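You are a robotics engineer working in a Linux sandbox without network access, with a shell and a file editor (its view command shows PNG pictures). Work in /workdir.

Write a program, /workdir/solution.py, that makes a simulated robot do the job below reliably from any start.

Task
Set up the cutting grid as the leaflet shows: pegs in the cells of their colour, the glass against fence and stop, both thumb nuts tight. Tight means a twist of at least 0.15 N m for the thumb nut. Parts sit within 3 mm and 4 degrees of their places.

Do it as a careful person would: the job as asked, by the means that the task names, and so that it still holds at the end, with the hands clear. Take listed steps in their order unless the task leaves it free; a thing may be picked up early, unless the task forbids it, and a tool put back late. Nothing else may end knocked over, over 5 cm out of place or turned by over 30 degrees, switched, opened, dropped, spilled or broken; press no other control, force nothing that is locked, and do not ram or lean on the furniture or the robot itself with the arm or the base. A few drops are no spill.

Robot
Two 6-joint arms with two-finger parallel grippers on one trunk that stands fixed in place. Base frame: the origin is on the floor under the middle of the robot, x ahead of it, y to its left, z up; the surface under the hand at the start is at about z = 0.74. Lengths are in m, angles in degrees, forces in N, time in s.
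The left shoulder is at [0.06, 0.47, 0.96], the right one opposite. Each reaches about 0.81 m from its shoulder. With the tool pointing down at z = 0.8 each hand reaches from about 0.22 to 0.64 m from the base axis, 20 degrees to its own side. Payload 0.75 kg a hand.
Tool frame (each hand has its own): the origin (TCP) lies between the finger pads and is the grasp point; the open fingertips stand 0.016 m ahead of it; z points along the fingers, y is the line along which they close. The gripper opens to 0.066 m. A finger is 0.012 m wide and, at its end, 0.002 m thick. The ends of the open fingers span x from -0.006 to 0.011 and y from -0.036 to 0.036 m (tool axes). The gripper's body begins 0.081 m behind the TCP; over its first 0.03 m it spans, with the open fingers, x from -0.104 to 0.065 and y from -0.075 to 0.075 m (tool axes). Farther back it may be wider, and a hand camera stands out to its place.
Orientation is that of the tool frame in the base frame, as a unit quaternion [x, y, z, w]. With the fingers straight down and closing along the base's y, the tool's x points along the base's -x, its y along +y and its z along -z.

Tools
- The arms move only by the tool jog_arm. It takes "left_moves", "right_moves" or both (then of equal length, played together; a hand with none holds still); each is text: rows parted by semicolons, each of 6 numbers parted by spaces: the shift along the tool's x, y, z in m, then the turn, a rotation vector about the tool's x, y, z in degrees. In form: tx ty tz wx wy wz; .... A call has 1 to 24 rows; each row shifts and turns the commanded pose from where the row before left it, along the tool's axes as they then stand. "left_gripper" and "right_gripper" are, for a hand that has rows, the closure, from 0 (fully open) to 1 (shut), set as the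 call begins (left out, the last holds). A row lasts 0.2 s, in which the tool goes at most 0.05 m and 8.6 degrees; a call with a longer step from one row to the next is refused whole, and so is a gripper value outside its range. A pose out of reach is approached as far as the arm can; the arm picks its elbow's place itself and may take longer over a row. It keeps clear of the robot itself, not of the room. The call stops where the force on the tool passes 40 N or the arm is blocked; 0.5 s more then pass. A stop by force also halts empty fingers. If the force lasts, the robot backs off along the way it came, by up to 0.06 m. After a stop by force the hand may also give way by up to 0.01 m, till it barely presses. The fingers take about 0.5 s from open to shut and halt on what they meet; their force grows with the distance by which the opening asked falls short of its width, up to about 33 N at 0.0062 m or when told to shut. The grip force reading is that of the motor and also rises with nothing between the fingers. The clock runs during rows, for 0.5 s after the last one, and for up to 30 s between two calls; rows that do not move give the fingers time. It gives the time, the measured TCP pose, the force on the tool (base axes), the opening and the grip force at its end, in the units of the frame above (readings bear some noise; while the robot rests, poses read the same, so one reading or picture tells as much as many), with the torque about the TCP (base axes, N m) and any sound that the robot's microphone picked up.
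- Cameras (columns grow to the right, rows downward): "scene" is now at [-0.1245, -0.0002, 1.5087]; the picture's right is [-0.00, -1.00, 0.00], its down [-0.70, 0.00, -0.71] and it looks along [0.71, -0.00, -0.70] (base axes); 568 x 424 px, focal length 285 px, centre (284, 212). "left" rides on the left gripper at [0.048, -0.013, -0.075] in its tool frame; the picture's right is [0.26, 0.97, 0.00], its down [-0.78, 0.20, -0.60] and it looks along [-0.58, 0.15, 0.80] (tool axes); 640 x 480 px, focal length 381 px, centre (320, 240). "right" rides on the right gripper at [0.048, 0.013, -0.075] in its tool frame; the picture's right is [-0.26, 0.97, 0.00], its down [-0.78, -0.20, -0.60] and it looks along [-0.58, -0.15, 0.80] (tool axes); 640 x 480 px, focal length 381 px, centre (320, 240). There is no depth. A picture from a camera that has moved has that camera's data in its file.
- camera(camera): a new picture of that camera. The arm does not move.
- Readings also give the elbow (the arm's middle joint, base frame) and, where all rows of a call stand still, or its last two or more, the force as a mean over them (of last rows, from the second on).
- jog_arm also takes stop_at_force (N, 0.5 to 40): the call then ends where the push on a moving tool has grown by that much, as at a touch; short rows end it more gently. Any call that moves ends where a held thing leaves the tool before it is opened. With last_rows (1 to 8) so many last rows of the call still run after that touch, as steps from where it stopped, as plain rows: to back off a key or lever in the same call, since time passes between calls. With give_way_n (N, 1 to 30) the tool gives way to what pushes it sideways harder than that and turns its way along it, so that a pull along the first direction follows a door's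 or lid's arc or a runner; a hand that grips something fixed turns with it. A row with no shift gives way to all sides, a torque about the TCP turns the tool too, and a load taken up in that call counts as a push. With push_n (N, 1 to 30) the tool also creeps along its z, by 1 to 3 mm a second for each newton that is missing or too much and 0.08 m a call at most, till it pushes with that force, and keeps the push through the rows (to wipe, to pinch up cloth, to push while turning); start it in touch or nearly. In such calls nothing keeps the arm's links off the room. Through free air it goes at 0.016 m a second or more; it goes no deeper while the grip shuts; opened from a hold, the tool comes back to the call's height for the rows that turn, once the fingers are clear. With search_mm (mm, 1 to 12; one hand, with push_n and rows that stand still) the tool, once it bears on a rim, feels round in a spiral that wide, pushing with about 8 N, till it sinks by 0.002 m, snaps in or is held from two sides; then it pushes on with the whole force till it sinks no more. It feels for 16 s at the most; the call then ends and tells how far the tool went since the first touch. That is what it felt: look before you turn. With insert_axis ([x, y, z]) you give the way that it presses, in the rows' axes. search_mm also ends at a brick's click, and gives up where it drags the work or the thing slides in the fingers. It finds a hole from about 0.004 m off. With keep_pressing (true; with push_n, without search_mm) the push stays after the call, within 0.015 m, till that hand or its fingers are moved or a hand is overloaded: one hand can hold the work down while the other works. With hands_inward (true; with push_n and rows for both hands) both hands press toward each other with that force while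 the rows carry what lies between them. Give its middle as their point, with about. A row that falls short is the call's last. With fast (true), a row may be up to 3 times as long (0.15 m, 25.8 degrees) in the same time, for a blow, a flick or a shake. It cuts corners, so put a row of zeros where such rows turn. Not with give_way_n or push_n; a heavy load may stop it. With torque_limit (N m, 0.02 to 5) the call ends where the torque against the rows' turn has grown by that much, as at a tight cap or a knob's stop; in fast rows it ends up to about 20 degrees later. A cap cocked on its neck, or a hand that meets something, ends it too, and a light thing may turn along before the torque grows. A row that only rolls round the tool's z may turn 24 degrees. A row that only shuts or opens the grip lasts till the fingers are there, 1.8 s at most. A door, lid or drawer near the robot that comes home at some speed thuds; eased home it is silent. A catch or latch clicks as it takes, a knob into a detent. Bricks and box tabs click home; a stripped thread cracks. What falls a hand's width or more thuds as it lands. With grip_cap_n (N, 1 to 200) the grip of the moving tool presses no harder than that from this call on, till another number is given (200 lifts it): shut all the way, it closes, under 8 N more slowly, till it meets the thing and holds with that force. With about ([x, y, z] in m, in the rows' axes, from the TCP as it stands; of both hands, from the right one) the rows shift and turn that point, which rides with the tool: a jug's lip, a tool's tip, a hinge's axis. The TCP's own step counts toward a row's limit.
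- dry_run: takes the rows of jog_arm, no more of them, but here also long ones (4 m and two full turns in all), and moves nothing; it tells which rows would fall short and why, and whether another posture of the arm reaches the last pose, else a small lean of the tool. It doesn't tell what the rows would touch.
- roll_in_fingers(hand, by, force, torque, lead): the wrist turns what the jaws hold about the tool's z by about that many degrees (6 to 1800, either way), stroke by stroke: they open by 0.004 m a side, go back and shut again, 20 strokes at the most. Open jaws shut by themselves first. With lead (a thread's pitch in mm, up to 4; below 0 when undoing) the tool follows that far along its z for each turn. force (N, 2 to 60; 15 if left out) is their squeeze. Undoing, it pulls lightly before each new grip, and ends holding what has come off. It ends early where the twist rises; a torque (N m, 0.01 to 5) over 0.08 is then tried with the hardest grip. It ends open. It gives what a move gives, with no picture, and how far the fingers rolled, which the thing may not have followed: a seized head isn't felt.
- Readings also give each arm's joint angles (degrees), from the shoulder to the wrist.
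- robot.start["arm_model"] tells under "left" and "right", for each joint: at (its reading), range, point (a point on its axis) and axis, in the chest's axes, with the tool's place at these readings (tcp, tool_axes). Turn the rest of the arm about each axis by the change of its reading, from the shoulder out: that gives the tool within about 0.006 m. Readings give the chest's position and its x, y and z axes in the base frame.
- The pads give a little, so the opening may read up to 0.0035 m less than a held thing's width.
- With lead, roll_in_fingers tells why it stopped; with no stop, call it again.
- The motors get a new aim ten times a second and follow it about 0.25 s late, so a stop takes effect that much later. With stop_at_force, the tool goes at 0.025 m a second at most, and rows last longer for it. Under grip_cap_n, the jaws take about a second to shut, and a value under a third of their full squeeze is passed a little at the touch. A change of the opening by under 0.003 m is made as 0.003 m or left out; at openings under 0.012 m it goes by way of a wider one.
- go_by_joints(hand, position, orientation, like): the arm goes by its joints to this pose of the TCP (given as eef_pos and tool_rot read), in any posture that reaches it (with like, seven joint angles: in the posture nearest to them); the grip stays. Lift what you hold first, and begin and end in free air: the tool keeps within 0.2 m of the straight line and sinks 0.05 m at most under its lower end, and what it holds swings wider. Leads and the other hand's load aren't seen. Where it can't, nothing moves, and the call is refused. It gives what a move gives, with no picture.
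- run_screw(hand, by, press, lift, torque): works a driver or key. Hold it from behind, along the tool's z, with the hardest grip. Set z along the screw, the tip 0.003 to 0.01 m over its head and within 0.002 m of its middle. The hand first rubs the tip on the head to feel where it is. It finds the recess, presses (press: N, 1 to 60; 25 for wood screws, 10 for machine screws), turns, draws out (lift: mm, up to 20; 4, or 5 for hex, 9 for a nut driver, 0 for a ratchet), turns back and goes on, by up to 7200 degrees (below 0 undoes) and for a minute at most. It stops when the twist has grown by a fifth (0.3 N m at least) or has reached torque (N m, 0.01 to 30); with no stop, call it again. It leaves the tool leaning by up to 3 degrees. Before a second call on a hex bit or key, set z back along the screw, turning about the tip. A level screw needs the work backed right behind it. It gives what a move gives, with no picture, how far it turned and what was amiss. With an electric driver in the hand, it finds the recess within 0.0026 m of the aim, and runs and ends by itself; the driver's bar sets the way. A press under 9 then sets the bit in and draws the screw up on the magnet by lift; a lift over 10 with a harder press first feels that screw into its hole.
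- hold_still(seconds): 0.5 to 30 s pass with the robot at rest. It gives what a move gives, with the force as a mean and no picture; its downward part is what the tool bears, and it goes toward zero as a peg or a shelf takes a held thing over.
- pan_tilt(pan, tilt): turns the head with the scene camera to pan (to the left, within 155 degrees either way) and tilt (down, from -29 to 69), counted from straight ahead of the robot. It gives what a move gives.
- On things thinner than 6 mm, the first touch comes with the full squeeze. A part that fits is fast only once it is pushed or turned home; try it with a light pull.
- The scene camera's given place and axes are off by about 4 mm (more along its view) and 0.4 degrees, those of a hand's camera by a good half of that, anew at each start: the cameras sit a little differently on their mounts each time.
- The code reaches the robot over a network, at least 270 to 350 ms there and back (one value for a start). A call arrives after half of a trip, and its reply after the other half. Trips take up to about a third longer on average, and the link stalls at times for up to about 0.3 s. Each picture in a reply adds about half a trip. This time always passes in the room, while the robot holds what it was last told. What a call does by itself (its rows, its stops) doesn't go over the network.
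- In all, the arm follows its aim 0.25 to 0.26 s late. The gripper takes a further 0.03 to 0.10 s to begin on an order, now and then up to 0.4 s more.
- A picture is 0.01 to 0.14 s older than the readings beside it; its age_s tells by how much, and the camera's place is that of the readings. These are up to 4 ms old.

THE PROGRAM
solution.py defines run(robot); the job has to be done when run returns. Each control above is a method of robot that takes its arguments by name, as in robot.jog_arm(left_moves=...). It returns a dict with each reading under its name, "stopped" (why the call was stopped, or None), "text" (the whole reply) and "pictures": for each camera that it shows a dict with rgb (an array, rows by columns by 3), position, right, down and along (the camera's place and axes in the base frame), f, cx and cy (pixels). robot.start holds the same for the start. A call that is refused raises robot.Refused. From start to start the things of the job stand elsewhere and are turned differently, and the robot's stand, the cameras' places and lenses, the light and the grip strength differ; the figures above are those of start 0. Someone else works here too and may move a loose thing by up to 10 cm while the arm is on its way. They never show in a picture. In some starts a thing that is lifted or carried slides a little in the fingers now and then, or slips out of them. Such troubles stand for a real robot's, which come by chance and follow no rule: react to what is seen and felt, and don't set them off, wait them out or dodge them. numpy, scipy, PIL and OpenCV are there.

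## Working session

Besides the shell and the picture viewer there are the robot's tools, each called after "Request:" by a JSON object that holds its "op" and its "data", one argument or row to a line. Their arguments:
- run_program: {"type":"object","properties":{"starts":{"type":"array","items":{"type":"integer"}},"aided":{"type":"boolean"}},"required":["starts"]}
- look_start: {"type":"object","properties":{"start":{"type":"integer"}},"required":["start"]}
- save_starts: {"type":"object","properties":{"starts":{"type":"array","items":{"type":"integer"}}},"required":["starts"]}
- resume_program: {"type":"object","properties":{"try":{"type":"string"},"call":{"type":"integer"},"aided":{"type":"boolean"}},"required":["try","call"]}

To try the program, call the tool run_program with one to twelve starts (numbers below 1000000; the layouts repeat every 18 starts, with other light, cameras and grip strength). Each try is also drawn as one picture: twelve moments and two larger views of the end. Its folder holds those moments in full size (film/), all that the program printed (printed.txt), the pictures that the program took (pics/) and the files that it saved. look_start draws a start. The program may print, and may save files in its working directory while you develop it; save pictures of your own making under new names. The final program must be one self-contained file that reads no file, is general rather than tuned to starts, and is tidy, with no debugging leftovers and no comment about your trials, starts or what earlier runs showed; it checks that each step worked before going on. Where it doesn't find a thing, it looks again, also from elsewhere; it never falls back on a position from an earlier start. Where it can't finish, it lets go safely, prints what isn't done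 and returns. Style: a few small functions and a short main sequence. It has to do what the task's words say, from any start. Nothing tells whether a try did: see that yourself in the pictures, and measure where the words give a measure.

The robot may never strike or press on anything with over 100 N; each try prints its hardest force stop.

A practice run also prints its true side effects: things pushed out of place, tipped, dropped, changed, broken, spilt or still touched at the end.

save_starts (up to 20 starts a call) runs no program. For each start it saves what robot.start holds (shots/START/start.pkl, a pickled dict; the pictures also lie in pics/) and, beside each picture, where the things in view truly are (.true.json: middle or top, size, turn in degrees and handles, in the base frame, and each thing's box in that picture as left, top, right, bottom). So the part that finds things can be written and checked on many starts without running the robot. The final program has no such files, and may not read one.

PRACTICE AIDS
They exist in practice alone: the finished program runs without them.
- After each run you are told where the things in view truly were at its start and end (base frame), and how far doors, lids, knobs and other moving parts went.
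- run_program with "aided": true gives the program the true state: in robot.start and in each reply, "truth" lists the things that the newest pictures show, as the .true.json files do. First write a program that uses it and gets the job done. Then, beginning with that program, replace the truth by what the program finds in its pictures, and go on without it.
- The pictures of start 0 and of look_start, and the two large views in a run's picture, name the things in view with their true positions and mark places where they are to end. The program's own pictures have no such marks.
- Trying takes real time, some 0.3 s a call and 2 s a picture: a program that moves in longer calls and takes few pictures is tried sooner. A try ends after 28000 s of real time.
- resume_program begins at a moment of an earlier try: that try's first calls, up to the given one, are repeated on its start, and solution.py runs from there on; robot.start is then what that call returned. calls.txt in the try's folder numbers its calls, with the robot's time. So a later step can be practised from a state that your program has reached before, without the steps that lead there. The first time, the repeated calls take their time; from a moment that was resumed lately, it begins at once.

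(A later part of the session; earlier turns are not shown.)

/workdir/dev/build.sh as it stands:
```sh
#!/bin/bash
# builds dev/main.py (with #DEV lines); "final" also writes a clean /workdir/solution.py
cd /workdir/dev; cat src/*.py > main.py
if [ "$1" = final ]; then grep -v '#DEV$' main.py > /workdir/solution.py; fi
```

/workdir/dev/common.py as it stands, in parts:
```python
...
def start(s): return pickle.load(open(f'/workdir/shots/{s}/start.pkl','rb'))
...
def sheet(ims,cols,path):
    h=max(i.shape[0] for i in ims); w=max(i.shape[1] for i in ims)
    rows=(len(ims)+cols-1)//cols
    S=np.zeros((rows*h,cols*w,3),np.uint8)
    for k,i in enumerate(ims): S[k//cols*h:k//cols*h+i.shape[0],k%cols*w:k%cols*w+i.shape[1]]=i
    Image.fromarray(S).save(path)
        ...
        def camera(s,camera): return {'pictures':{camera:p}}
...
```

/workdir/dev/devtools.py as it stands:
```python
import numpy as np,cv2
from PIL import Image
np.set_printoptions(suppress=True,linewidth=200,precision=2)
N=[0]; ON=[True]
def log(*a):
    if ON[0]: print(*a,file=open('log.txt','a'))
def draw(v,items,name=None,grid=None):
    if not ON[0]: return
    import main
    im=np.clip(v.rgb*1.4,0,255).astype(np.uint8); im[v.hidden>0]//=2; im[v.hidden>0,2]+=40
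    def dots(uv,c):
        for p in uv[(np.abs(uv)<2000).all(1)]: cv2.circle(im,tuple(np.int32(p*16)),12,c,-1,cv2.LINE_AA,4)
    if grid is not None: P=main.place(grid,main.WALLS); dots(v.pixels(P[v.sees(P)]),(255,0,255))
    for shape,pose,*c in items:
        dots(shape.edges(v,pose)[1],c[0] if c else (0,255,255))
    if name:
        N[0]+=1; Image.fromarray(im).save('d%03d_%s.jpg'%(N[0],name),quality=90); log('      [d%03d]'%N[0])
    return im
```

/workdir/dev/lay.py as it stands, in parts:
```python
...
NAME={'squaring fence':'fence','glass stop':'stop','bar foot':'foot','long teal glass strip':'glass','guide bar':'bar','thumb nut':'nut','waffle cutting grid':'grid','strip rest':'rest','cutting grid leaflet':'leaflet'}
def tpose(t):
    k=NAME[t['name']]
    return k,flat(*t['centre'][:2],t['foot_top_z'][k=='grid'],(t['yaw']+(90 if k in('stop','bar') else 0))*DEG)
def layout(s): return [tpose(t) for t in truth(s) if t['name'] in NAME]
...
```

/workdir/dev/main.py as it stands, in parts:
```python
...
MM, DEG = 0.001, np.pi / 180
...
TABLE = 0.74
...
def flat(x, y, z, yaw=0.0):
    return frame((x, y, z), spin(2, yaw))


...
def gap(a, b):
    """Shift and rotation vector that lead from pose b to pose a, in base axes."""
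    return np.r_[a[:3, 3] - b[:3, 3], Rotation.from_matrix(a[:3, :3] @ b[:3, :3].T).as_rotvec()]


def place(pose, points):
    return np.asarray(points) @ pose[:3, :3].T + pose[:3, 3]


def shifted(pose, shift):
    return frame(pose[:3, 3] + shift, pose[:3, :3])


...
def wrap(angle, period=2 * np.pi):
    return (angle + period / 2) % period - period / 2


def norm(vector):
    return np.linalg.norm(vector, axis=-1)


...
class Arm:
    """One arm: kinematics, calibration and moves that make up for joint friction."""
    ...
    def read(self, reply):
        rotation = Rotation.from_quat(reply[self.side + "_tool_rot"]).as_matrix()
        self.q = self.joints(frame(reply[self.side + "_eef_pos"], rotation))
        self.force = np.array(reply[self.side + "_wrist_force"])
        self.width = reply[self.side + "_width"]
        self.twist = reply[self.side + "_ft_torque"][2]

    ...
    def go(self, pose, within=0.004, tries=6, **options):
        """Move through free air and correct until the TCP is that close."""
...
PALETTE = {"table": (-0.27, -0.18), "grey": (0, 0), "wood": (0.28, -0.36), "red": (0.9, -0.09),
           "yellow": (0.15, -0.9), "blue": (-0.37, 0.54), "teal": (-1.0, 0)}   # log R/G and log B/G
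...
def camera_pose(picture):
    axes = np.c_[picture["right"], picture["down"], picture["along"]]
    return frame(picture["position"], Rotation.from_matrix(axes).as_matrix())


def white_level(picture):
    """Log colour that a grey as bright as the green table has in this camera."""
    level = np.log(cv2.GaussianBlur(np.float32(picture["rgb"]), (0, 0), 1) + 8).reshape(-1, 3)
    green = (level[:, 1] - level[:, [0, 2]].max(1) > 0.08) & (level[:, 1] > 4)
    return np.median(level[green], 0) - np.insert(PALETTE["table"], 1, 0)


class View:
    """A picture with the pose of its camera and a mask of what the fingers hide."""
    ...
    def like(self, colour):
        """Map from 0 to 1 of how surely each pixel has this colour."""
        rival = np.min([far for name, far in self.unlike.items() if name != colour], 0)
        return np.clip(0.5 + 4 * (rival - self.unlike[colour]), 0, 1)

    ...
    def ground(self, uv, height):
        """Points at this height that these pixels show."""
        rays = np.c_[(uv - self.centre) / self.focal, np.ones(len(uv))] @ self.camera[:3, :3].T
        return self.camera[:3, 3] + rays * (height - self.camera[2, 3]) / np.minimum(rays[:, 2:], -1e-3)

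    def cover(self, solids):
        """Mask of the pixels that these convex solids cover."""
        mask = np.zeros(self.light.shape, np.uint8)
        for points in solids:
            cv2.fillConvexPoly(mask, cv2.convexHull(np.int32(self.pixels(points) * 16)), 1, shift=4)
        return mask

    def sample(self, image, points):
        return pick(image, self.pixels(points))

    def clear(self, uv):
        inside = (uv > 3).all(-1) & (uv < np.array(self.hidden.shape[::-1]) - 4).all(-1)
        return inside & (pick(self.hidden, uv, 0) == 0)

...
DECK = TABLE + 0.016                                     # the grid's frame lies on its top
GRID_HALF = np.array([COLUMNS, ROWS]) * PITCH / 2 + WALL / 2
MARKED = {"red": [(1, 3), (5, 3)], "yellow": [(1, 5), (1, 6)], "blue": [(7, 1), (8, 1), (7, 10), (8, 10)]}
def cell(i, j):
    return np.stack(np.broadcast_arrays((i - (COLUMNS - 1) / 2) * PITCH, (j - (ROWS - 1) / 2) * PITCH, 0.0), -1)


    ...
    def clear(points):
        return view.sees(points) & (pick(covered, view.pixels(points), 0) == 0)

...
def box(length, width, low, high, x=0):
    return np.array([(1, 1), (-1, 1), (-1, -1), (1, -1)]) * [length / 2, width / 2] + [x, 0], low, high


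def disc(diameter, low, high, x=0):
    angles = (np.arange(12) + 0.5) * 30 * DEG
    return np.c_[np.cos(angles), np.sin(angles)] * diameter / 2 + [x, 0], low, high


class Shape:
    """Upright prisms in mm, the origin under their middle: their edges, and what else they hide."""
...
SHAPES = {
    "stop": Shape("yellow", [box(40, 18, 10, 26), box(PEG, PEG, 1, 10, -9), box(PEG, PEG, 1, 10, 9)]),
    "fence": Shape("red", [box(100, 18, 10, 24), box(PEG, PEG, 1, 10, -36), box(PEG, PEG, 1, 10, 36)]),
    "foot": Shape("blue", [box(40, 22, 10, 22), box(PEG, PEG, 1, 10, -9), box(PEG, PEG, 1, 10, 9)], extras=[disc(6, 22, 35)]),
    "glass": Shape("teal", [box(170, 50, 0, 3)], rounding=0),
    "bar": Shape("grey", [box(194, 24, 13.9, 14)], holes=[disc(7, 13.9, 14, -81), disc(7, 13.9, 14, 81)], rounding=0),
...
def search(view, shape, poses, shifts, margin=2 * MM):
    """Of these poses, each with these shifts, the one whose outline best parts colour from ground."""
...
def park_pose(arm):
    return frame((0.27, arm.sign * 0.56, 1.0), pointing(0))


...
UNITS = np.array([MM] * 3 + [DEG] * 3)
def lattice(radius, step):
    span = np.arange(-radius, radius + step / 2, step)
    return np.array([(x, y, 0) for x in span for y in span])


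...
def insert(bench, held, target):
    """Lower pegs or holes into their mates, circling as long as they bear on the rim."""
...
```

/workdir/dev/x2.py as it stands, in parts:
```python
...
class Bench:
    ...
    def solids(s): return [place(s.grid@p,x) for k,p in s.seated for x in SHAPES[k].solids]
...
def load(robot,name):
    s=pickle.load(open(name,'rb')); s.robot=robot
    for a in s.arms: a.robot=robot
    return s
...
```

```bash
cd /workdir/dev; cat lay.py; python lay.py; ls -la v.png; cat ../shots/0/pics/000_scene.true.json | head -c 1800
```

```text
from common import *
from main import *
NAME={'squaring fence':'fence','glass stop':'stop','bar foot':'foot','long teal glass strip':'glass','guide bar':'bar','thumb nut':'nut','waffle cutting grid':'grid','strip rest':'rest','cutting grid leaflet':'leaflet'}
def tpose(t):
    k=NAME[t['name']]
    return k,flat(*t['centre'][:2],t['foot_top_z'][k=='grid'],(t['yaw']+(90 if k in('stop','bar') else 0))*DEG)
def layout(s): return [tpose(t) for t in truth(s) if t['name'] in NAME]
if __name__=='__main__':
  ims=[]
  for s in range(18):
    out=[]; im=np.full((270,520,3),255,np.uint8); P=lambda X:np.int32(np.c_[260-X[:,1]*400,270-(X[:,0]-.15)*400])
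    for sg in(1,-1): cv2.circle(im,tuple(P(np.array([[.06,.47*sg]]))[0]),int(.585*400),(200,200,200))
    for k,p in layout(s):
        sz={'grid':(.29,.218),'rest':(.15,.06),'leaflet':(.42,.193)}.get(k) or SHAPES[k].size[:2]
        c=place(p,np.array([(1,1,0),(-1,1,0),(-1,-1,0),(1,-1,0)])*[sz[0]/2,sz[1]/2,0])
        cv2.polylines(im,[P(c)],True,{'fence':(255,0,0),'stop':(220,160,0),'foot':(0,0,255),'glass':(0,180,180),'nut':(0,0,0)}.get(k,(120,120,120)),1+(k in SHAPES))
        if k=='grid': cv2.circle(im,tuple(P(place(p,[[-.117,0,0]]))[0]),4,(220,160,0),-1)
        if k in SHAPES:
            d=p[:2,3]-[.06,.47*np.sign(p[1,3])]
            if norm(d)>.575: out.append('%s %.2f/%d'%(k,norm(d),wrap(yaw_of(p)-np.arctan2(d[1],d[0]),np.pi)/DEG))
    cv2.putText(im,str(s),(5,15),0,.6,(0,0,0)); cv2.rectangle(im,(0,0),(519,269),(0,0,0)); ims.append(im); print(s,out)
  sheet(ims,3,'v.png')
0 ['nut 0.62/58']
1 ['foot 0.58/-43', 'bar 0.60/-61', 'nut 0.64/-59']
2 []
3 []
4 []
5 ['foot 0.65/12']
6 ['nut 0.70/84']
7 ['bar 0.59/8', 'nut 0.63/88']
8 ['bar 0.62/-72', 'nut 0.65/58']
9 ['glass 0.61/73']
10 ['glass 0.59/-56', 'nut 0.61/49']
11 ['bar 0.65/-27', 'nut 0.62/-22']
12 []
13 ['nut 0.68/19', 'nut 0.62/50']
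14 []
15 []
16 ['foot 0.64/-86']
17 ['nut 0.58/-18']
-rw-r--r-- 1 agent agent 54429 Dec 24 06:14 v.png
{"time_s": 0.0, "things": [{"name": "waffle cutting grid", "centre": [0.442, 0.059, 0.748], "size": [0.29, 0.218, 0.016], "yaw": -89.0, "tilt": 0, "foot_top_z": [0.74, 0.756], "box": [216, 229, 313, 289]}, {"name": "squaring fence", "centre": [0.465, 0.409, 0.752], "size": [0.1, 0.018, 0.024], "yaw": 10.0, "tilt": 0, "foot_top_z": [0.74, 0.764], "box": [154, 237, 164, 264]}, {"name": "glass stop", "centre": [0.401, 0.3, 0.753], "size": [0.018, 0.04, 0.026], "yaw": 136.0, "tilt": 0, "foot_top_z": [0.74, 0.766], "box": [181, 259, 194, 273]}, {"name": "bar foot", "centre": [0.291, 0.423, 0.757], "size": [0.04, 0.022, 0.035], "yaw": 175.0, "tilt": 0, "foot_top_z": [0.74, 0.775], "box": [128, 291, 143, 306]}, {"name": "bar foot", "centre": [0.347, -0.175, 0.757], "size": [0.04, 0.022, 0.035], "yaw": -10.0, "tilt": 0, "foot_top_z": [0.74, 0.775], "box": [337, 273, 345, 288]}, {"name": "long teal glass strip", "centre": [0.567, 0.329, 0.759], "size": [0.17, 0.05, 0.003], "yaw": -92.0, "tilt": 0, "foot_top_z": [0.758, 0.761], "box": [164, 221, 215, 232]}, {"name": "guide bar", "centre": [0.464, -0.308, 0.747], "size": [0.024, 0.194, 0.014], "yaw": -58.0, "tilt": 0, "foot_top_z": [0.74, 0.754], "box": [353, 230, 400, 273]}, {"name": "thumb nut", "centre": [0.53, -0.143, 0.748], "size": [0.028, 0.028, 0.016], "yaw": -130.0, "tilt": 0, "foot_top_z": [0.74, 0.756], "box": [320, 232, 328, 240]}, {"name": "thumb nut", "centre": [0.587, -0.15, 0.748], "size": [0.028, 0.028, 0.016], "yaw": -90.0, "tilt": 0, "foot_top_z": [0.74, 0.756], "box": [320, 220, 328, 228]}, {"name": "strip rest", "centre": [0.567, 0.329, 0.749], "size": [0.15, 0.06, 0.018], "yaw": -92.0, "tilt": 0, "foot_top_z":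 [0.74, 0.758], "box": [168, 232, 212, 237]}]}
```

View /workdir/dev/v.png

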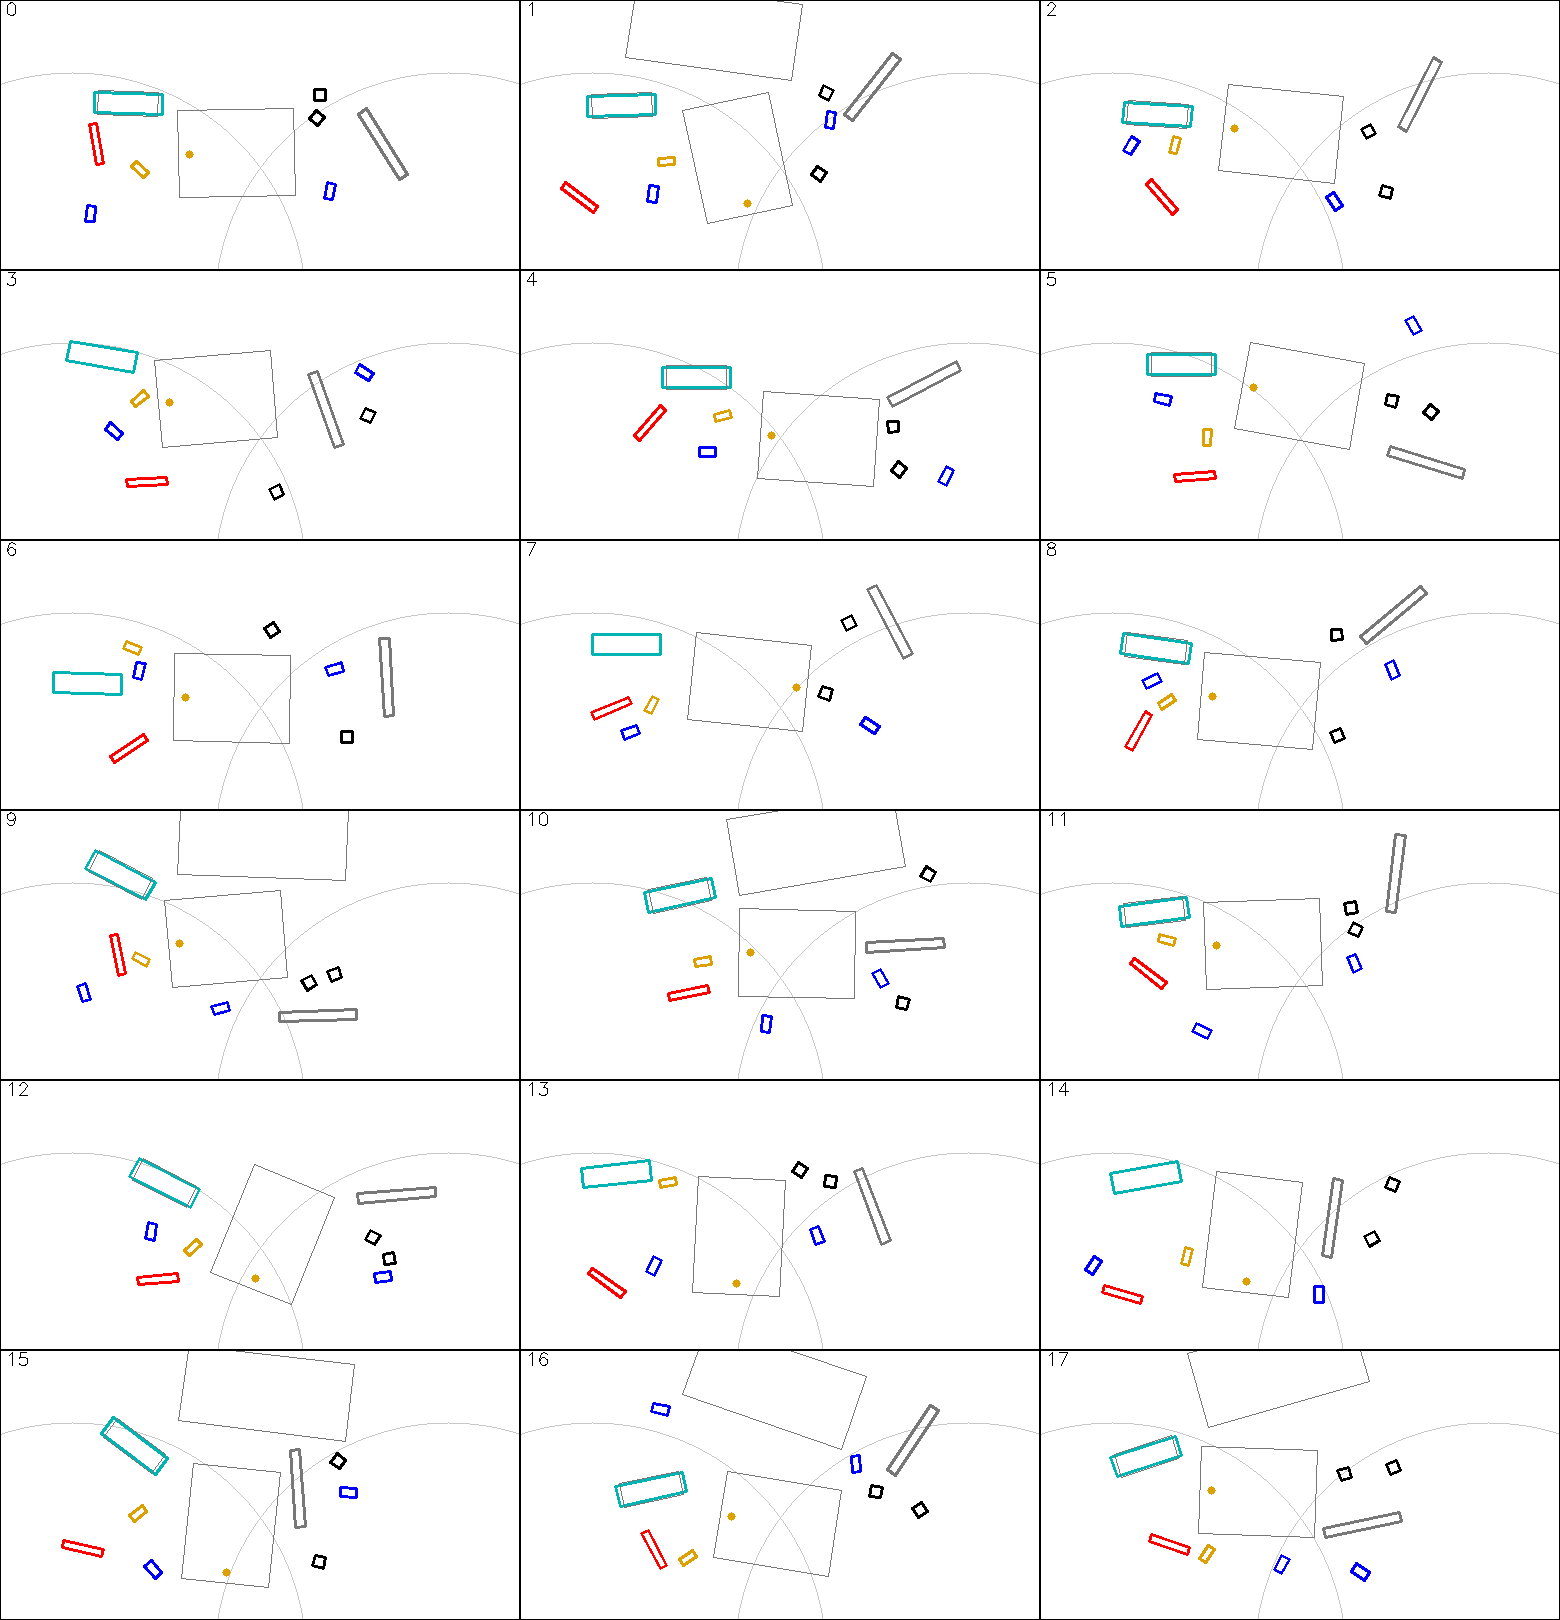

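```bash
cd /workdir; cat > solution.py <<'E'
import sys; sys.path.insert(0,'/workdir/dev')
from dbg import *
def run(robot):
    arms=[Arm(robot,k) for k in('left','right')]
    for a in arms: a.go(park_pose(a),within=1)
    robot.pan_tilt(pan=0,tilt=52)
    r=robot.camera(camera='scene')
    pickle.dump((r['pictures']['scene'],r['truth'],robot.start['pictures']['scene']),open('survey.pkl','wb'))
E
```

```text
(no output)
```

Request:
{"op": "run_program", "data": {
  "starts": [18,19,20,21,22,23,24,25,26,27,28,29],
  "aided": true
}}

```text
start 18: the program ran to its end; ended at 17 s after 6 calls; force stops 0; side effects: none; picture: runs/041_start18/film.png
truly, at the start (base frame, m): waffle cutting grid middle [0.442, 0.059, 0.748], turned -89.0 degrees; squaring fence middle [0.465, 0.409, 0.752], turned 10.0 degrees; glass stop middle [0.401, 0.3, 0.753], turned 136.0 degrees; bar foot middle [0.291, 0.423, 0.757], turned 175.0 degrees; bar foot middle [0.347, -0.175, 0.757], turned -10.0 degrees; long teal glass strip middle [0.567, 0.329, 0.759], turned -92.0 degrees; guide bar middle [0.464, -0.308, 0.747], turned -58.0 degrees; thumb nut middle [0.53, -0.143, 0.748], turned -130.0 degrees; thumb nut middle [0.587, -0.15, 0.748], turned -90.0 degrees
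truly, at the end (base frame, m): waffle cutting grid middle [0.442, 0.059, 0.748], turned -89.0 degrees; squaring fence middle [0.465, 0.409, 0.752], turned 10.0 degrees; glass stop middle [0.401, 0.3, 0.753], turned 136.0 degrees; bar foot middle [0.291, 0.423, 0.757], turned 175.0 degrees; bar foot middle [0.347, -0.175, 0.757], turned -10.0 degrees; long teal glass strip middle [0.567, 0.329, 0.759], turned -92.0 degrees; guide bar middle [0.464, -0.308, 0.747], turned -58.0 degrees; thumb nut middle [0.53, -0.143, 0.748], turned -130.0 degrees; thumb nut middle [0.587, -0.15, 0.748], turned -90.0 degrees

start 19: the program ran to its end; ended at 11 s after 5 calls; force stops 0; side effects: none; picture: runs/041_start19/film.png
truly, at the start (base frame, m): waffle cutting grid middle [0.43, 0.106, 0.748], turned 12.0 degrees; squaring fence middle [0.331, 0.502, 0.752], turned -127.0 degrees; glass stop middle [0.421, 0.283, 0.753], turned 5.0 degrees; bar foot middle [0.341, 0.317, 0.757], turned 174.0 degrees; bar foot middle [0.525, -0.126, 0.757], turned -7.0 degrees; long teal glass strip middle [0.561, 0.396, 0.759], turned -89.0 degrees; guide bar middle [0.607, -0.231, 0.747], turned -128.0 degrees; thumb nut middle [0.593, -0.116, 0.748], turned -26.0 degrees; thumb nut middle [0.39, -0.097, 0.748], turned 145.0 degrees
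truly, at the end (base frame, m): waffle cutting grid middle [0.43, 0.106, 0.748], turned 12.0 degrees; squaring fence middle [0.331, 0.502, 0.752], turned -127.0 degrees; glass stop middle [0.421, 0.283, 0.753], turned 5.0 degrees; bar foot middle [0.341, 0.317, 0.757], turned 174.0 degrees; bar foot middle [0.525, -0.126, 0.757], turned -7.0 degrees; long teal glass strip middle [0.561, 0.396, 0.759], turned -89.0 degrees; guide bar middle [0.607, -0.231, 0.747], turned -128.0 degrees; thumb nut middle [0.593, -0.116, 0.748], turned -26.0 degrees; thumb nut middle [0.39, -0.097, 0.748], turned 145.0 degrees; strip rest middle [0.561, 0.396, 0.749], turned -89.0 degrees

start 20: the program ran to its end; ended at 13 s after 4 calls; force stops 0; side effects: none; picture: runs/041_start20/film.png
truly, at the start (base frame, m): waffle cutting grid middle [0.491, 0.047, 0.748], turned -96.0 degrees; squaring fence middle [0.333, 0.345, 0.752], turned 41.0 degrees; glass stop middle [0.462, 0.313, 0.753], turned 77.0 degrees; bar foot middle [0.461, 0.422, 0.757], turned 149.0 degrees; bar foot middle [0.321, -0.087, 0.757], turned -145.0 degrees; long teal glass strip middle [0.539, 0.356, 0.759], turned -94.0 degrees; guide bar middle [0.589, -0.3, 0.747], turned 63.0 degrees; thumb nut middle [0.496, -0.172, 0.748], turned 27.0 degrees; thumb nut middle [0.345, -0.216, 0.748], turned -104.0 degrees; strip rest middle [0.539, 0.356, 0.749], turned -94.0 degrees; cutting grid leaflet middle [0.785, 0.057, 0.873], turned -98.0 degrees
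truly, at the end (base frame, m): waffle cutting grid middle [0.491, 0.047, 0.748], turned -96.0 degrees; squaring fence middle [0.333, 0.345, 0.752], turned 41.0 degrees; glass stop middle [0.462, 0.313, 0.753], turned 77.0 degrees; bar foot middle [0.461, 0.422, 0.757], turned 149.0 degrees; bar foot middle [0.321, -0.087, 0.757], turned -145.0 degrees; long teal glass strip middle [0.539, 0.356, 0.759], turned -94.0 degrees; guide bar middle [0.589, -0.3, 0.747], turned 63.0 degrees; thumb nut middle [0.496, -0.172, 0.748], turned 27.0 degrees; thumb nut middle [0.345, -0.216, 0.748], turned -104.0 degrees; strip rest middle [0.539, 0.356, 0.749], turned -94.0 degrees

start 21: the program ran to its end; ended at 14 s after 5 calls; force stops 0; side effects: none; picture: runs/041_start21/film.png
truly, at the start (base frame, m): waffle cutting grid middle [0.503, 0.109, 0.748], turned -85.0 degrees; squaring fence middle [0.295, 0.282, 0.752], turned 94.0 degrees; glass stop middle [0.503, 0.301, 0.753], turned 39.0 degrees; bar foot middle [0.422, 0.365, 0.757], turned -132.0 degrees; bar foot middle [0.568, -0.261, 0.757], turned 58.0 degrees; long teal glass strip middle [0.608, 0.395, 0.759], turned -100.0 degrees; guide bar middle [0.476, -0.165, 0.747], turned 110.0 degrees; thumb nut middle [0.27, -0.042, 0.748], turned 24.0 degrees; thumb nut middle [0.461, -0.27, 0.748], turned -24.0 degrees
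truly, at the end (base frame, m): waffle cutting grid middle [0.503, 0.109, 0.748], turned -85.0 degrees; squaring fence middle [0.295, 0.282, 0.752], turned 94.0 degrees; glass stop middle [0.503, 0.301, 0.753], turned 39.0 degrees; bar foot middle [0.422, 0.365, 0.757], turned -132.0 degrees; bar foot middle [0.568, -0.261, 0.757], turned 58.0 degrees; long teal glass strip middle [0.608, 0.395, 0.759], turned -100.0 degrees; guide bar middle [0.476, -0.165, 0.747], turned 110.0 degrees; thumb nut middle [0.27, -0.042, 0.748], turned 24.0 degrees; thumb nut middle [0.461, -0.27, 0.748], turned -24.0 degrees

start 22: the program ran to its end; ended at 13 s after 5 calls; force stops 0; side effects: none; picture: runs/041_start22/film.png
truly, at the start (base frame, m): waffle cutting grid middle [0.402, -0.096, 0.748], turned -94.0 degrees; squaring fence middle [0.443, 0.325, 0.752], turned 139.0 degrees; glass stop middle [0.46, 0.143, 0.753], turned -167.0 degrees; bar foot middle [0.37, 0.182, 0.757], turned -91.0 degrees; bar foot middle [0.31, -0.416, 0.757], turned -27.0 degrees; long teal glass strip middle [0.556, 0.21, 0.759], turned -90.0 degrees; guide bar middle [0.539, -0.361, 0.747], turned 28.0 degrees; thumb nut middle [0.433, -0.283, 0.748], turned -176.0 degrees; thumb nut middle [0.326, -0.298, 0.748], turned 140.0 degrees; strip rest middle [0.556, 0.21, 0.749], turned -90.0 degrees
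truly, at the end (base frame, m): waffle cutting grid middle [0.402, -0.096, 0.748], turned -94.0 degrees; squaring fence middle [0.443, 0.325, 0.752], turned 139.0 degrees; glass stop middle [0.46, 0.143, 0.753], turned -167.0 degrees; bar foot middle [0.37, 0.182, 0.757], turned -91.0 degrees; bar foot middle [0.31, -0.416, 0.757], turned -27.0 degrees; long teal glass strip middle [0.556, 0.21, 0.759], turned -90.0 degrees; guide bar middle [0.539, -0.361, 0.747], turned 28.0 degrees; thumb nut middle [0.433, -0.283, 0.748], turned -176.0 degrees; thumb nut middle [0.326, -0.298, 0.748], turned 140.0 degrees

start 23: the program ran to its end; ended at 13 s after 5 calls; force stops 0; side effects: none; picture: runs/041_start23/film.png
truly, at the start (base frame, m): waffle cutting grid middle [0.51, 0.001, 0.748], turned -100.0 degrees; squaring fence middle [0.309, 0.263, 0.752], turned -86.0 degrees; glass stop middle [0.407, 0.232, 0.753], turned 88.0 degrees; bar foot middle [0.502, 0.343, 0.757], turned 77.0 degrees; bar foot middle [0.686, -0.284, 0.757], turned -151.0 degrees; long teal glass strip middle [0.59, 0.296, 0.759], turned -90.0 degrees; guide bar middle [0.344, -0.316, 0.747], turned 163.0 degrees; thumb nut middle [0.498, -0.229, 0.748], turned 76.0 degrees; thumb nut middle [0.47, -0.327, 0.748], turned 48.0 degrees; strip rest middle [0.59, 0.296, 0.749], turned -90.0 degrees
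truly, at the end (base frame, m): waffle cutting grid middle [0.51, 0.001, 0.748], turned -100.0 degrees; squaring fence middle [0.309, 0.263, 0.752], turned -86.0 degrees; glass stop middle [0.407, 0.232, 0.753], turned 88.0 degrees; bar foot middle [0.502, 0.343, 0.757], turned 77.0 degrees; bar foot middle [0.686, -0.284, 0.757], turned -151.0 degrees; long teal glass strip middle [0.59, 0.296, 0.759], turned -90.0 degrees; guide bar middle [0.344, -0.316, 0.747], turned 163.0 degrees; thumb nut middle [0.498, -0.229, 0.748], turned 76.0 degrees; thumb nut middle [0.47, -0.327, 0.748], turned 48.0 degrees

start 24: the program ran to its end; ended at 15 s after 5 calls; force stops 0; side effects: none; picture: runs/041_start24/film.png
truly, at the start (base frame, m): waffle cutting grid middle [0.429, 0.07, 0.748], turned -91.0 degrees; squaring fence middle [0.304, 0.327, 0.752], turned -56.0 degrees; glass stop middle [0.555, 0.319, 0.753], turned -24.0 degrees; bar foot middle [0.498, 0.302, 0.757], turned -11.0 degrees; bar foot middle [0.502, -0.187, 0.757], turned -74.0 degrees; long teal glass strip middle [0.467, 0.431, 0.759], turned -92.0 degrees; guide bar middle [0.482, -0.317, 0.747], turned -87.0 degrees; thumb nut middle [0.601, -0.031, 0.748], turned -56.0 degrees; thumb nut middle [0.332, -0.217, 0.748], turned 0.0 degrees
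truly, at the end (base frame, m): waffle cutting grid middle [0.429, 0.07, 0.748], turned -91.0 degrees; squaring fence middle [0.304, 0.327, 0.752], turned -56.0 degrees; glass stop middle [0.555, 0.319, 0.753], turned -24.0 degrees; bar foot middle [0.498, 0.302, 0.757], turned -11.0 degrees; bar foot middle [0.502, -0.187, 0.757], turned -74.0 degrees; long teal glass strip middle [0.467, 0.431, 0.759], turned -92.0 degrees; guide bar middle [0.482, -0.317, 0.747], turned -87.0 degrees; thumb nut middle [0.601, -0.031, 0.748], turned -56.0 degrees; thumb nut middle [0.332, -0.217, 0.748], turned 0.0 degrees; strip rest middle [0.467, 0.431, 0.749], turned -92.0 degrees

start 25: the program ran to its end; ended at 17 s after 6 calls; force stops 0; side effects: none; picture: runs/041_start25/film.png
truly, at the start (base frame, m): waffle cutting grid middle [0.469, 0.076, 0.748], turned 84.0 degrees; squaring fence middle [0.404, 0.421, 0.752], turned -67.0 degrees; glass stop middle [0.413, 0.321, 0.753], turned -118.0 degrees; bar foot middle [0.344, 0.374, 0.757], turned -71.0 degrees; bar foot middle [0.361, -0.225, 0.757], turned 55.0 degrees; long teal glass strip middle [0.564, 0.384, 0.759], turned -90.0 degrees; guide bar middle [0.621, -0.275, 0.747], turned 118.0 degrees; thumb nut middle [0.442, -0.114, 0.748], turned -108.0 degrees; thumb nut middle [0.618, -0.172, 0.748], turned -63.0 degrees
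truly, at the end (base frame, m): waffle cutting grid middle [0.469, 0.076, 0.748], turned 84.0 degrees; squaring fence middle [0.404, 0.421, 0.752], turned -67.0 degrees; glass stop middle [0.413, 0.321, 0.753], turned -118.0 degrees; bar foot middle [0.344, 0.374, 0.757], turned -71.0 degrees; bar foot middle [0.361, -0.225, 0.757], turned 55.0 degrees; long teal glass strip middle [0.564, 0.384, 0.759], turned -90.0 degrees; guide bar middle [0.621, -0.275, 0.747], turned 118.0 degrees; thumb nut middle [0.442, -0.114, 0.748], turned -108.0 degrees; thumb nut middle [0.618, -0.172, 0.748], turned -63.0 degrees; strip rest middle [0.564, 0.384, 0.749], turned -90.0 degrees

start 26: the program ran to its end; ended at 14 s after 5 calls; force stops 0; side effects: none; picture: runs/041_start26/film.png
truly, at the start (base frame, m): waffle cutting grid middle [0.423, 0.103, 0.748], turned -95.0 degrees; squaring fence middle [0.347, 0.403, 0.752], turned 151.0 degrees; glass stop middle [0.42, 0.333, 0.753], turned -149.0 degrees; bar foot middle [0.473, 0.37, 0.757], turned 115.0 degrees; bar foot middle [0.5, -0.231, 0.757], turned 23.0 degrees; long teal glass strip middle [0.554, 0.36, 0.759], turned -98.0 degrees; guide bar middle [0.638, -0.234, 0.747], turned -140.0 degrees; thumb nut middle [0.588, -0.092, 0.748], turned 94.0 degrees; thumb nut middle [0.336, -0.094, 0.748], turned 112.0 degrees; strip rest middle [0.554, 0.36, 0.749], turned -98.0 degrees
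truly, at the end (base frame, m): waffle cutting grid middle [0.423, 0.103, 0.748], turned -95.0 degrees; squaring fence middle [0.347, 0.403, 0.752], turned 151.0 degrees; glass stop middle [0.42, 0.333, 0.753], turned -149.0 degrees; bar foot middle [0.473, 0.37, 0.757], turned 115.0 degrees; bar foot middle [0.5, -0.231, 0.757], turned 23.0 degrees; long teal glass strip middle [0.554, 0.36, 0.759], turned -98.0 degrees; guide bar middle [0.638, -0.234, 0.747], turned -140.0 degrees; thumb nut middle [0.588, -0.092, 0.748], turned 94.0 degrees; thumb nut middle [0.336, -0.094, 0.748], turned 112.0 degrees; strip rest middle [0.554, 0.36, 0.749], turned -98.0 degrees

start 27: the program ran to its end; ended at 14 s after 5 calls; force stops 0; side effects: none; picture: runs/041_start27/film.png
truly, at the start (base frame, m): waffle cutting grid middle [0.502, 0.084, 0.748], turned -85.0 degrees; squaring fence middle [0.462, 0.355, 0.752], turned -169.0 degrees; glass stop middle [0.452, 0.298, 0.753], turned -28.0 degrees; bar foot middle [0.368, 0.44, 0.757], turned 17.0 degrees; bar foot middle [0.329, 0.099, 0.757], turned 104.0 degrees; long teal glass strip middle [0.662, 0.349, 0.759], turned -118.0 degrees; guide bar middle [0.311, -0.145, 0.747], turned 2.0 degrees; thumb nut middle [0.393, -0.123, 0.748], turned -59.0 degrees; thumb nut middle [0.414, -0.187, 0.748], turned -71.0 degrees; strip rest middle [0.662, 0.349, 0.749], turned -118.0 degrees
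truly, at the end (base frame, m): waffle cutting grid middle [0.502, 0.084, 0.748], turned -85.0 degrees; squaring fence middle [0.462, 0.355, 0.752], turned -169.0 degrees; glass stop middle [0.452, 0.298, 0.753], turned -28.0 degrees; bar foot middle [0.368, 0.44, 0.757], turned 17.0 degrees; bar foot middle [0.329, 0.099, 0.757], turned 104.0 degrees; long teal glass strip middle [0.662, 0.349, 0.759], turned -118.0 degrees; guide bar middle [0.311, -0.145, 0.747], turned 2.0 degrees; thumb nut middle [0.393, -0.123, 0.748], turned -59.0 degrees; thumb nut middle [0.414, -0.187, 0.748], turned -71.0 degrees

start 28: the program ran to its end; ended at 15 s after 5 calls; force stops 0; side effects: none; picture: runs/041_start28/film.png
truly, at the start (base frame, m): waffle cutting grid middle [0.466, -0.043, 0.748], turned -91.0 degrees; squaring fence middle [0.367, 0.228, 0.752], turned 101.0 degrees; glass stop middle [0.446, 0.193, 0.753], turned -172.0 degrees; bar foot middle [0.29, 0.034, 0.757], turned 174.0 degrees; bar foot middle [0.404, -0.251, 0.757], turned 29.0 degrees; long teal glass strip middle [0.612, 0.25, 0.759], turned -78.0 degrees; guide bar middle [0.487, -0.313, 0.747], turned 3.0 degrees; thumb nut middle [0.342, -0.307, 0.748], turned 78.0 degrees; thumb nut middle [0.664, -0.371, 0.748], turned 59.0 degrees
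truly, at the end (base frame, m): waffle cutting grid middle [0.466, -0.043, 0.748], turned -91.0 degrees; squaring fence middle [0.367, 0.228, 0.752], turned 101.0 degrees; glass stop middle [0.446, 0.193, 0.753], turned -172.0 degrees; bar foot middle [0.29, 0.034, 0.757], turned 174.0 degrees; bar foot middle [0.404, -0.251, 0.757], turned 29.0 degrees; long teal glass strip middle [0.612, 0.25, 0.759], turned -78.0 degrees; guide bar middle [0.487, -0.313, 0.747], turned 3.0 degrees; thumb nut middle [0.342, -0.307, 0.748], turned 78.0 degrees; thumb nut middle [0.664, -0.371, 0.748], turned 59.0 degrees

start 29: the program ran to its end; ended at 16 s after 6 calls; force stops 0; side effects: none; picture: runs/041_start29/film.png
truly, at the start (base frame, m): waffle cutting grid middle [0.491, 0.093, 0.748], turned -88.0 degrees; squaring fence middle [0.417, 0.379, 0.752], turned -128.0 degrees; glass stop middle [0.499, 0.333, 0.753], turned -14.0 degrees; bar foot middle [0.272, 0.245, 0.757], turned 65.0 degrees; bar foot middle [0.442, -0.136, 0.757], turned -156.0 degrees; long teal glass strip middle [0.57, 0.364, 0.759], turned -83.0 degrees; guide bar middle [0.667, -0.238, 0.747], turned 83.0 degrees; thumb nut middle [0.526, -0.139, 0.748], turned -26.0 degrees; thumb nut middle [0.58, -0.126, 0.748], turned 11.0 degrees; strip rest middle [0.57, 0.364, 0.749], turned -83.0 degrees
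truly, at the end (base frame, m): waffle cutting grid middle [0.491, 0.093, 0.748], turned -88.0 degrees; squaring fence middle [0.417, 0.379, 0.752], turned -128.0 degrees; glass stop middle [0.499, 0.333, 0.753], turned -14.0 degrees; bar foot middle [0.272, 0.245, 0.757], turned 65.0 degrees; bar foot middle [0.442, -0.136, 0.757], turned -156.0 degrees; long teal glass strip middle [0.57, 0.364, 0.759], turned -83.0 degrees; guide bar middle [0.667, -0.238, 0.747], turned 83.0 degrees; thumb nut middle [0.526, -0.139, 0.748], turned -26.0 degrees; thumb nut middle [0.58, -0.126, 0.748], turned 11.0 degrees; strip rest middle [0.57, 0.364, 0.749], turned -83.0 degrees
```

```bash
cd /workdir/dev; cat > t20.py <<'E'
from common import *
ims=[pickle.load(open(f'../runs/041_start{s}/survey.pkl','rb'))[0]['rgb'] for s in (19,21,23,24,27,28)]
sheet(ims,3,'v.png')
E
python t20.py
```

```text
(no output)
```

View /workdir/dev/v.png

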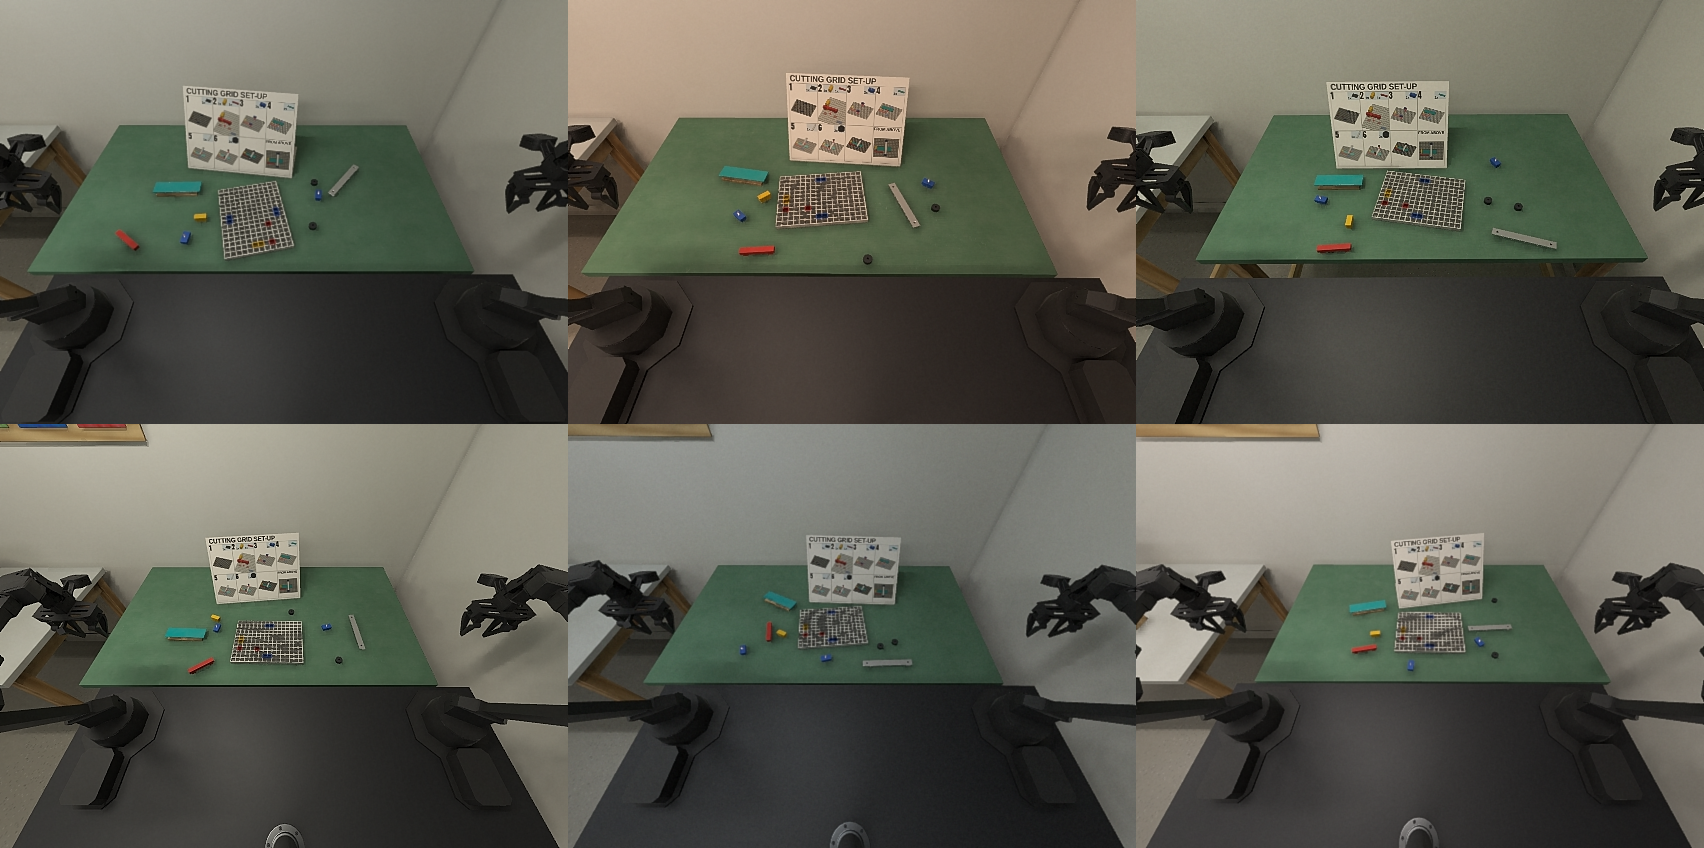

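```bash
cd /workdir/dev; cat > t21.py <<'E'
from lay import *
def foot(k,p):
    sz={'grid':(.29,.218),'rest':(.15,.06)}.get(k) or SHAPES[k].size[:2]
    if k=='nut': return place(p,np.c_[disc(.028,0,0)[0],np.zeros(12)])[:,:2]
    return place(p,np.array([(1,1,0),(-1,1,0),(-1,-1,0),(1,-1,0)])*[sz[0]/2,sz[1]/2,0])[:,:2]
def d(poly,pt): return -cv2.pointPolygonTest(np.float32(poly*1000),tuple(map(float,pt*1000)),True)
for s in range(18):
    L=[x for x in layout(s) if x[0] not in('leaflet','rest')]; out=[]
    for i,(k,p) in enumerate(L):
        if k=='grid': continue
        w=SHAPES[k].size[1]/2
        pts=[p[:2,3]] if k=='nut' else place(p,[(x,y,0) for x in(-.007,.007) for y in(-w,w)])[:,:2]
        m=min((d(foot(k2,p2),q)-14*(k=='nut'),k2) for j,(k2,p2) in enumerate(L) if j!=i for q in pts)
        if m[0]<32: out.append('%s-%s %d'%(k,m[1],m[0]))
    print(s,out)
for s in range(18,30):
    p=pickle.load(open(f'../runs/041_start{s}/survey.pkl','rb'))[0]; print(round(p['f']),p['rgb'].shape,p['position'],end='; ')
E
python t21.py
```

```text
0 ['nut-nut 29', 'nut-nut 29']
1 ['foot-bar 25']
2 []
3 []
4 ['nut-grid 25']
5 []
6 ['stop-foot 25', 'foot-glass 31']
7 []
8 []
9 ['fence-stop 25']
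10 []
11 ['nut-nut 27', 'nut-nut 27']
12 ['foot-nut 22', 'nut-foot 18']
13 []
14 []
15 []
16 []
17 []
282 (424, 568, 3) [-0.13  0.    1.5 ]; 270 (424, 568, 3) [-0.13  0.    1.5 ]; 274 (424, 568, 3) [-0.13  0.    1.5 ]; 286 (424, 568, 3) [-0.13 -0.    1.5 ]; 221 (424, 568, 3) [-0.13 -0.    1.5 ]; 284 (424, 568, 3) [-0.13  0.    1.5 ]; 218 (424, 568, 3) [-0.13 -0.    1.5 ]; 263 (424, 568, 3) [-0.13  0.    1.5 ]; 238 (424, 568, 3) [-0.13 -0.    1.5 ]; 218 (424, 568, 3) [-0.13  0.    1.5 ]; 218 (424, 568, 3) [-0.13  0.    1.5 ]; 257 (424, 568, 3) [-0.13 -0.    1.5 ]; 
```

```bash
cd /workdir/dev; python - <<'E'
import re
p='src/c_view.py'; s=open(p).read()
s=s.replace('''def white_level(picture):
    """Log colour that a grey as bright as the green table has in this camera."""
    level = np.log(cv2.GaussianBlur(np.float32(picture["rgb"]), (0, 0), 1) + 8).reshape(-1, 3)
    green = (level[:, 1] - level[:, [0, 2]].max(1) > 0.08) & (level[:, 1] > 4)
    return np.median(level[green], 0) - np.insert(PALETTE["table"], 1, 0)
''','''def white_level(picture):
    """Log colour that a grey as bright as the green table has in this camera."""
    level = np.log(cv2.GaussianBlur(np.float32(picture["rgb"]), (0, 0), 1) + 8).reshape(-1, 3)
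    green = (level[:, 1] - level[:, [0, 2]].max(1)) * (level[:, 1] > 4)
    return np.median(level[green > max(0.08, np.quantile(green, 0.97) / 2)], 0) - np.insert(PALETTE["table"], 1, 0)
''')
open(p,'w').write(s)
E
cat > src/j_scene.py <<'E'
# ---------------------------------------------------------------- the table as the head sees it

GRID = Shape("grey", [box(*2 * GRID_HALF / MM, 0, 16)], rounding=0)
REST = TABLE + 0.018                                     # where the glass lies at first
PLANAR = np.array([30, 30, 0.05, 0.05, 0.05, 300]) * UNITS


def find_grid(view):
    """The grid by its outline, turned as its coloured cells say; None if it is not seen."""
    poses = [flat(0.44, 0, TABLE, yaw * DEG) for yaw in range(0, 180, 6)]
    shifts = lattice(0.36, 0.012)
    pose, contrast = search(view, GRID, poses, shifts[np.abs(shifts[:, 0]) < 0.18], 0.014)
    pose = search(view, GRID, [pose @ flat(0, 0, 0, a * DEG) for a in range(-4, 5)], lattice(0.012, 0.002), 0.004)[0]

    def unlikeness(grid):
        return sum(view.sample(view.unlike[colour], place(grid, cell(*ij) + lattice(0.008, 0.004))).min()
                   for colour in ("red", "yellow") for ij in MARKED[colour])

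    log('  scene grid', round(contrast, 2), [round(float(unlikeness(pose @ flat(0, 0, DECK - TABLE, turn))), 2) for turn in (0, np.pi)])  #DEV
    return min((pose @ flat(0, 0, DECK - TABLE, turn) for turn in (0, np.pi)), key=unlikeness) if contrast > 0.5 else None


def find_parts(view, kind, allowed):
    """Poses of the parts of this kind among the allowed pixels, the clearest first."""
    shape, height, found = SHAPES[kind], REST if kind == "glass" else TABLE, []
    mask = (view.like(shape.colour) > 0.5) & allowed
    if shape.colour == "grey":
        mask &= (view.light < -0.3) == (kind == "nut")
    _, _, stats, centres = cv2.connectedComponentsWithStats(np.uint8(mask))
    for area, centre in zip(stats[1:, cv2.CC_STAT_AREA], view.ground(centres[1:], height + 0.7 * shape.size[2])):
        guess = flat(*centre[:2], height)
        if 0.25 < area / view.cover([place(guess, solid) for solid in shape.solids]).sum() < 3:
            poses = [guess @ flat(0, 0, 0, yaw * DEG) for yaw in range(0, 1 if kind == "nut" else 180, 6)]
            found.append(search(view, shape, poses, lattice(0.012, 0.002)))
    log('  scene', kind, [(p[:2, 3].round(3), round(float(c), 2)) for p, c in found])  #DEV
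    return [pose for pose, contrast in sorted(found, key=lambda f: -f[1]) if contrast > 0.3]
E
./build.sh
cat > t22.py <<'E'
import time,devtools,glob,sys
from lay import *
import main
L=[]; main.log=lambda *a:L.append(a)
def test(pic,T,name):
    t0=time.time(); L.clear()
    v=View(pic,camera_pose(pic),white_level(pic)); g=find_grid(v)
    tg=[p for k,p in T if k=='grid'][0]
    if g is None: print(name,'NO GRID',L); return
    out=[name,'grid',(gap(g,tg)/UNITS)[[0,1,5]].round(0),L[0][1:]]
    off=gap(g,tg)[:3]
    other=np.uint8(v.like('table')<.5); k=int(v.focal*.075)|1
    big=cv2.morphologyEx(other,cv2.MORPH_OPEN,cv2.getStructuringElement(cv2.MORPH_ELLIPSE,(k,k)))
    allowed=cv2.dilate(big|v.cover([place(shifted(g,(0,0,-.016)),GRID.solids[0])]),np.ones((3,3)))==0
    for kind in SHAPES:
        F=find_parts(v,kind,allowed); TT=[p for k,p in T if k==kind]
        for p in TT:
            e=min([gap(f,p)-np.r_[off,0,0,0] for f in F],key=lambda e:norm(e[:2]),default=np.ones(6))
            ya=abs(wrap(e[5],np.pi))/DEG*(kind!='nut')
            if norm(e[:2])>.009 or ya>15: out.append('%s %.0f/%.0f'%(kind,norm(e[:2])/MM,ya))
        if len(F)>len(TT): out.append(('EXTRA',L[-1][1:]))
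        out.append(min([c for p,c in L[-1][2]],default=0))
    print(*out,round(time.time()-t0,1))
if __name__=='__main__':
  for s in range(18,30):
    pic,T,_=pickle.load(open(f'../runs/041_start{s}/survey.pkl','rb')); test(pic,[tpose(t) for t in T if t['name'] in NAME],s)
E
python t22.py
```

```text
18 grid [-2.  5.  1.] (np.float64(0.96), [3.32, 0.68]) 0.66 0.7 0.74 0.89 0.15 0.07 2.2
19 grid [4. 2. 1.] (np.float64(1.0), [0.59, 3.39]) 0.76 0.76 0.74 0.79 0.14 nut 211/0 0.13 2.4
20 grid [-9. -1. -0.] (np.float64(0.99), [3.38, 0.59]) 0.76 0.77 0.77 0.75 0.14 nut 161/0 0.1 2.3
21 grid [15. -1.  0.] (np.float64(0.98), [3.17, 0.6]) stop 2/15 0.64 0.77 foot 12/4 0.76 0.81 bar 10/2 0.12 nut 11/0 nut 13/0 0.2 2.3
22 grid [-6. -2. -0.] (np.float64(0.97), [3.4, 0.61]) 0.71 0.7 0.79 0.86 0.18 nut 1414/0 nut 1414/0 0.08 1.8
23 grid [ 4. -5.  1.] (np.float64(0.93), [3.24, 0.71]) 0.75 0.75 0.78 0.79 0.11 0.14 2.1
24 grid [ 1. -4. -0.] (np.float64(0.95), [3.27, 0.74]) 0.75 0.71 0.68 0.88 0.18 nut 332/0 0.16 2.0
25 grid [ 5.  4. -1.] (np.float64(1.0), [0.72, 3.43]) 0.77 0.64 0.77 0.88 0.12 nut 1414/0 nut 1414/0 0.07 2.2
26 grid [ 5. -1. -1.] (np.float64(0.96), [3.42, 0.63]) 0.7 0.68 0.77 0.79 0.16 nut 257/0 0.16 2.1
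27 grid [10.  6.  1.] (np.float64(0.91), [3.46, 0.63]) 0.8 0.72 0.8 0.77 0.18 nut 1414/0 nut 1414/0 0.1 2.2
28 grid [14. -1. -0.] (np.float64(0.96), [3.45, 0.55]) 0.79 0.71 0.78 0.85 0.18 nut 1414/0 nut 1414/0 0.12 2.0
29 grid [-9. -3. -0.] (np.float64(0.97), [3.39, 0.64]) 0.78 0.68 0.84 0.78 0.15 nut 1414/0 nut 1414/0 0.11 2.2
```

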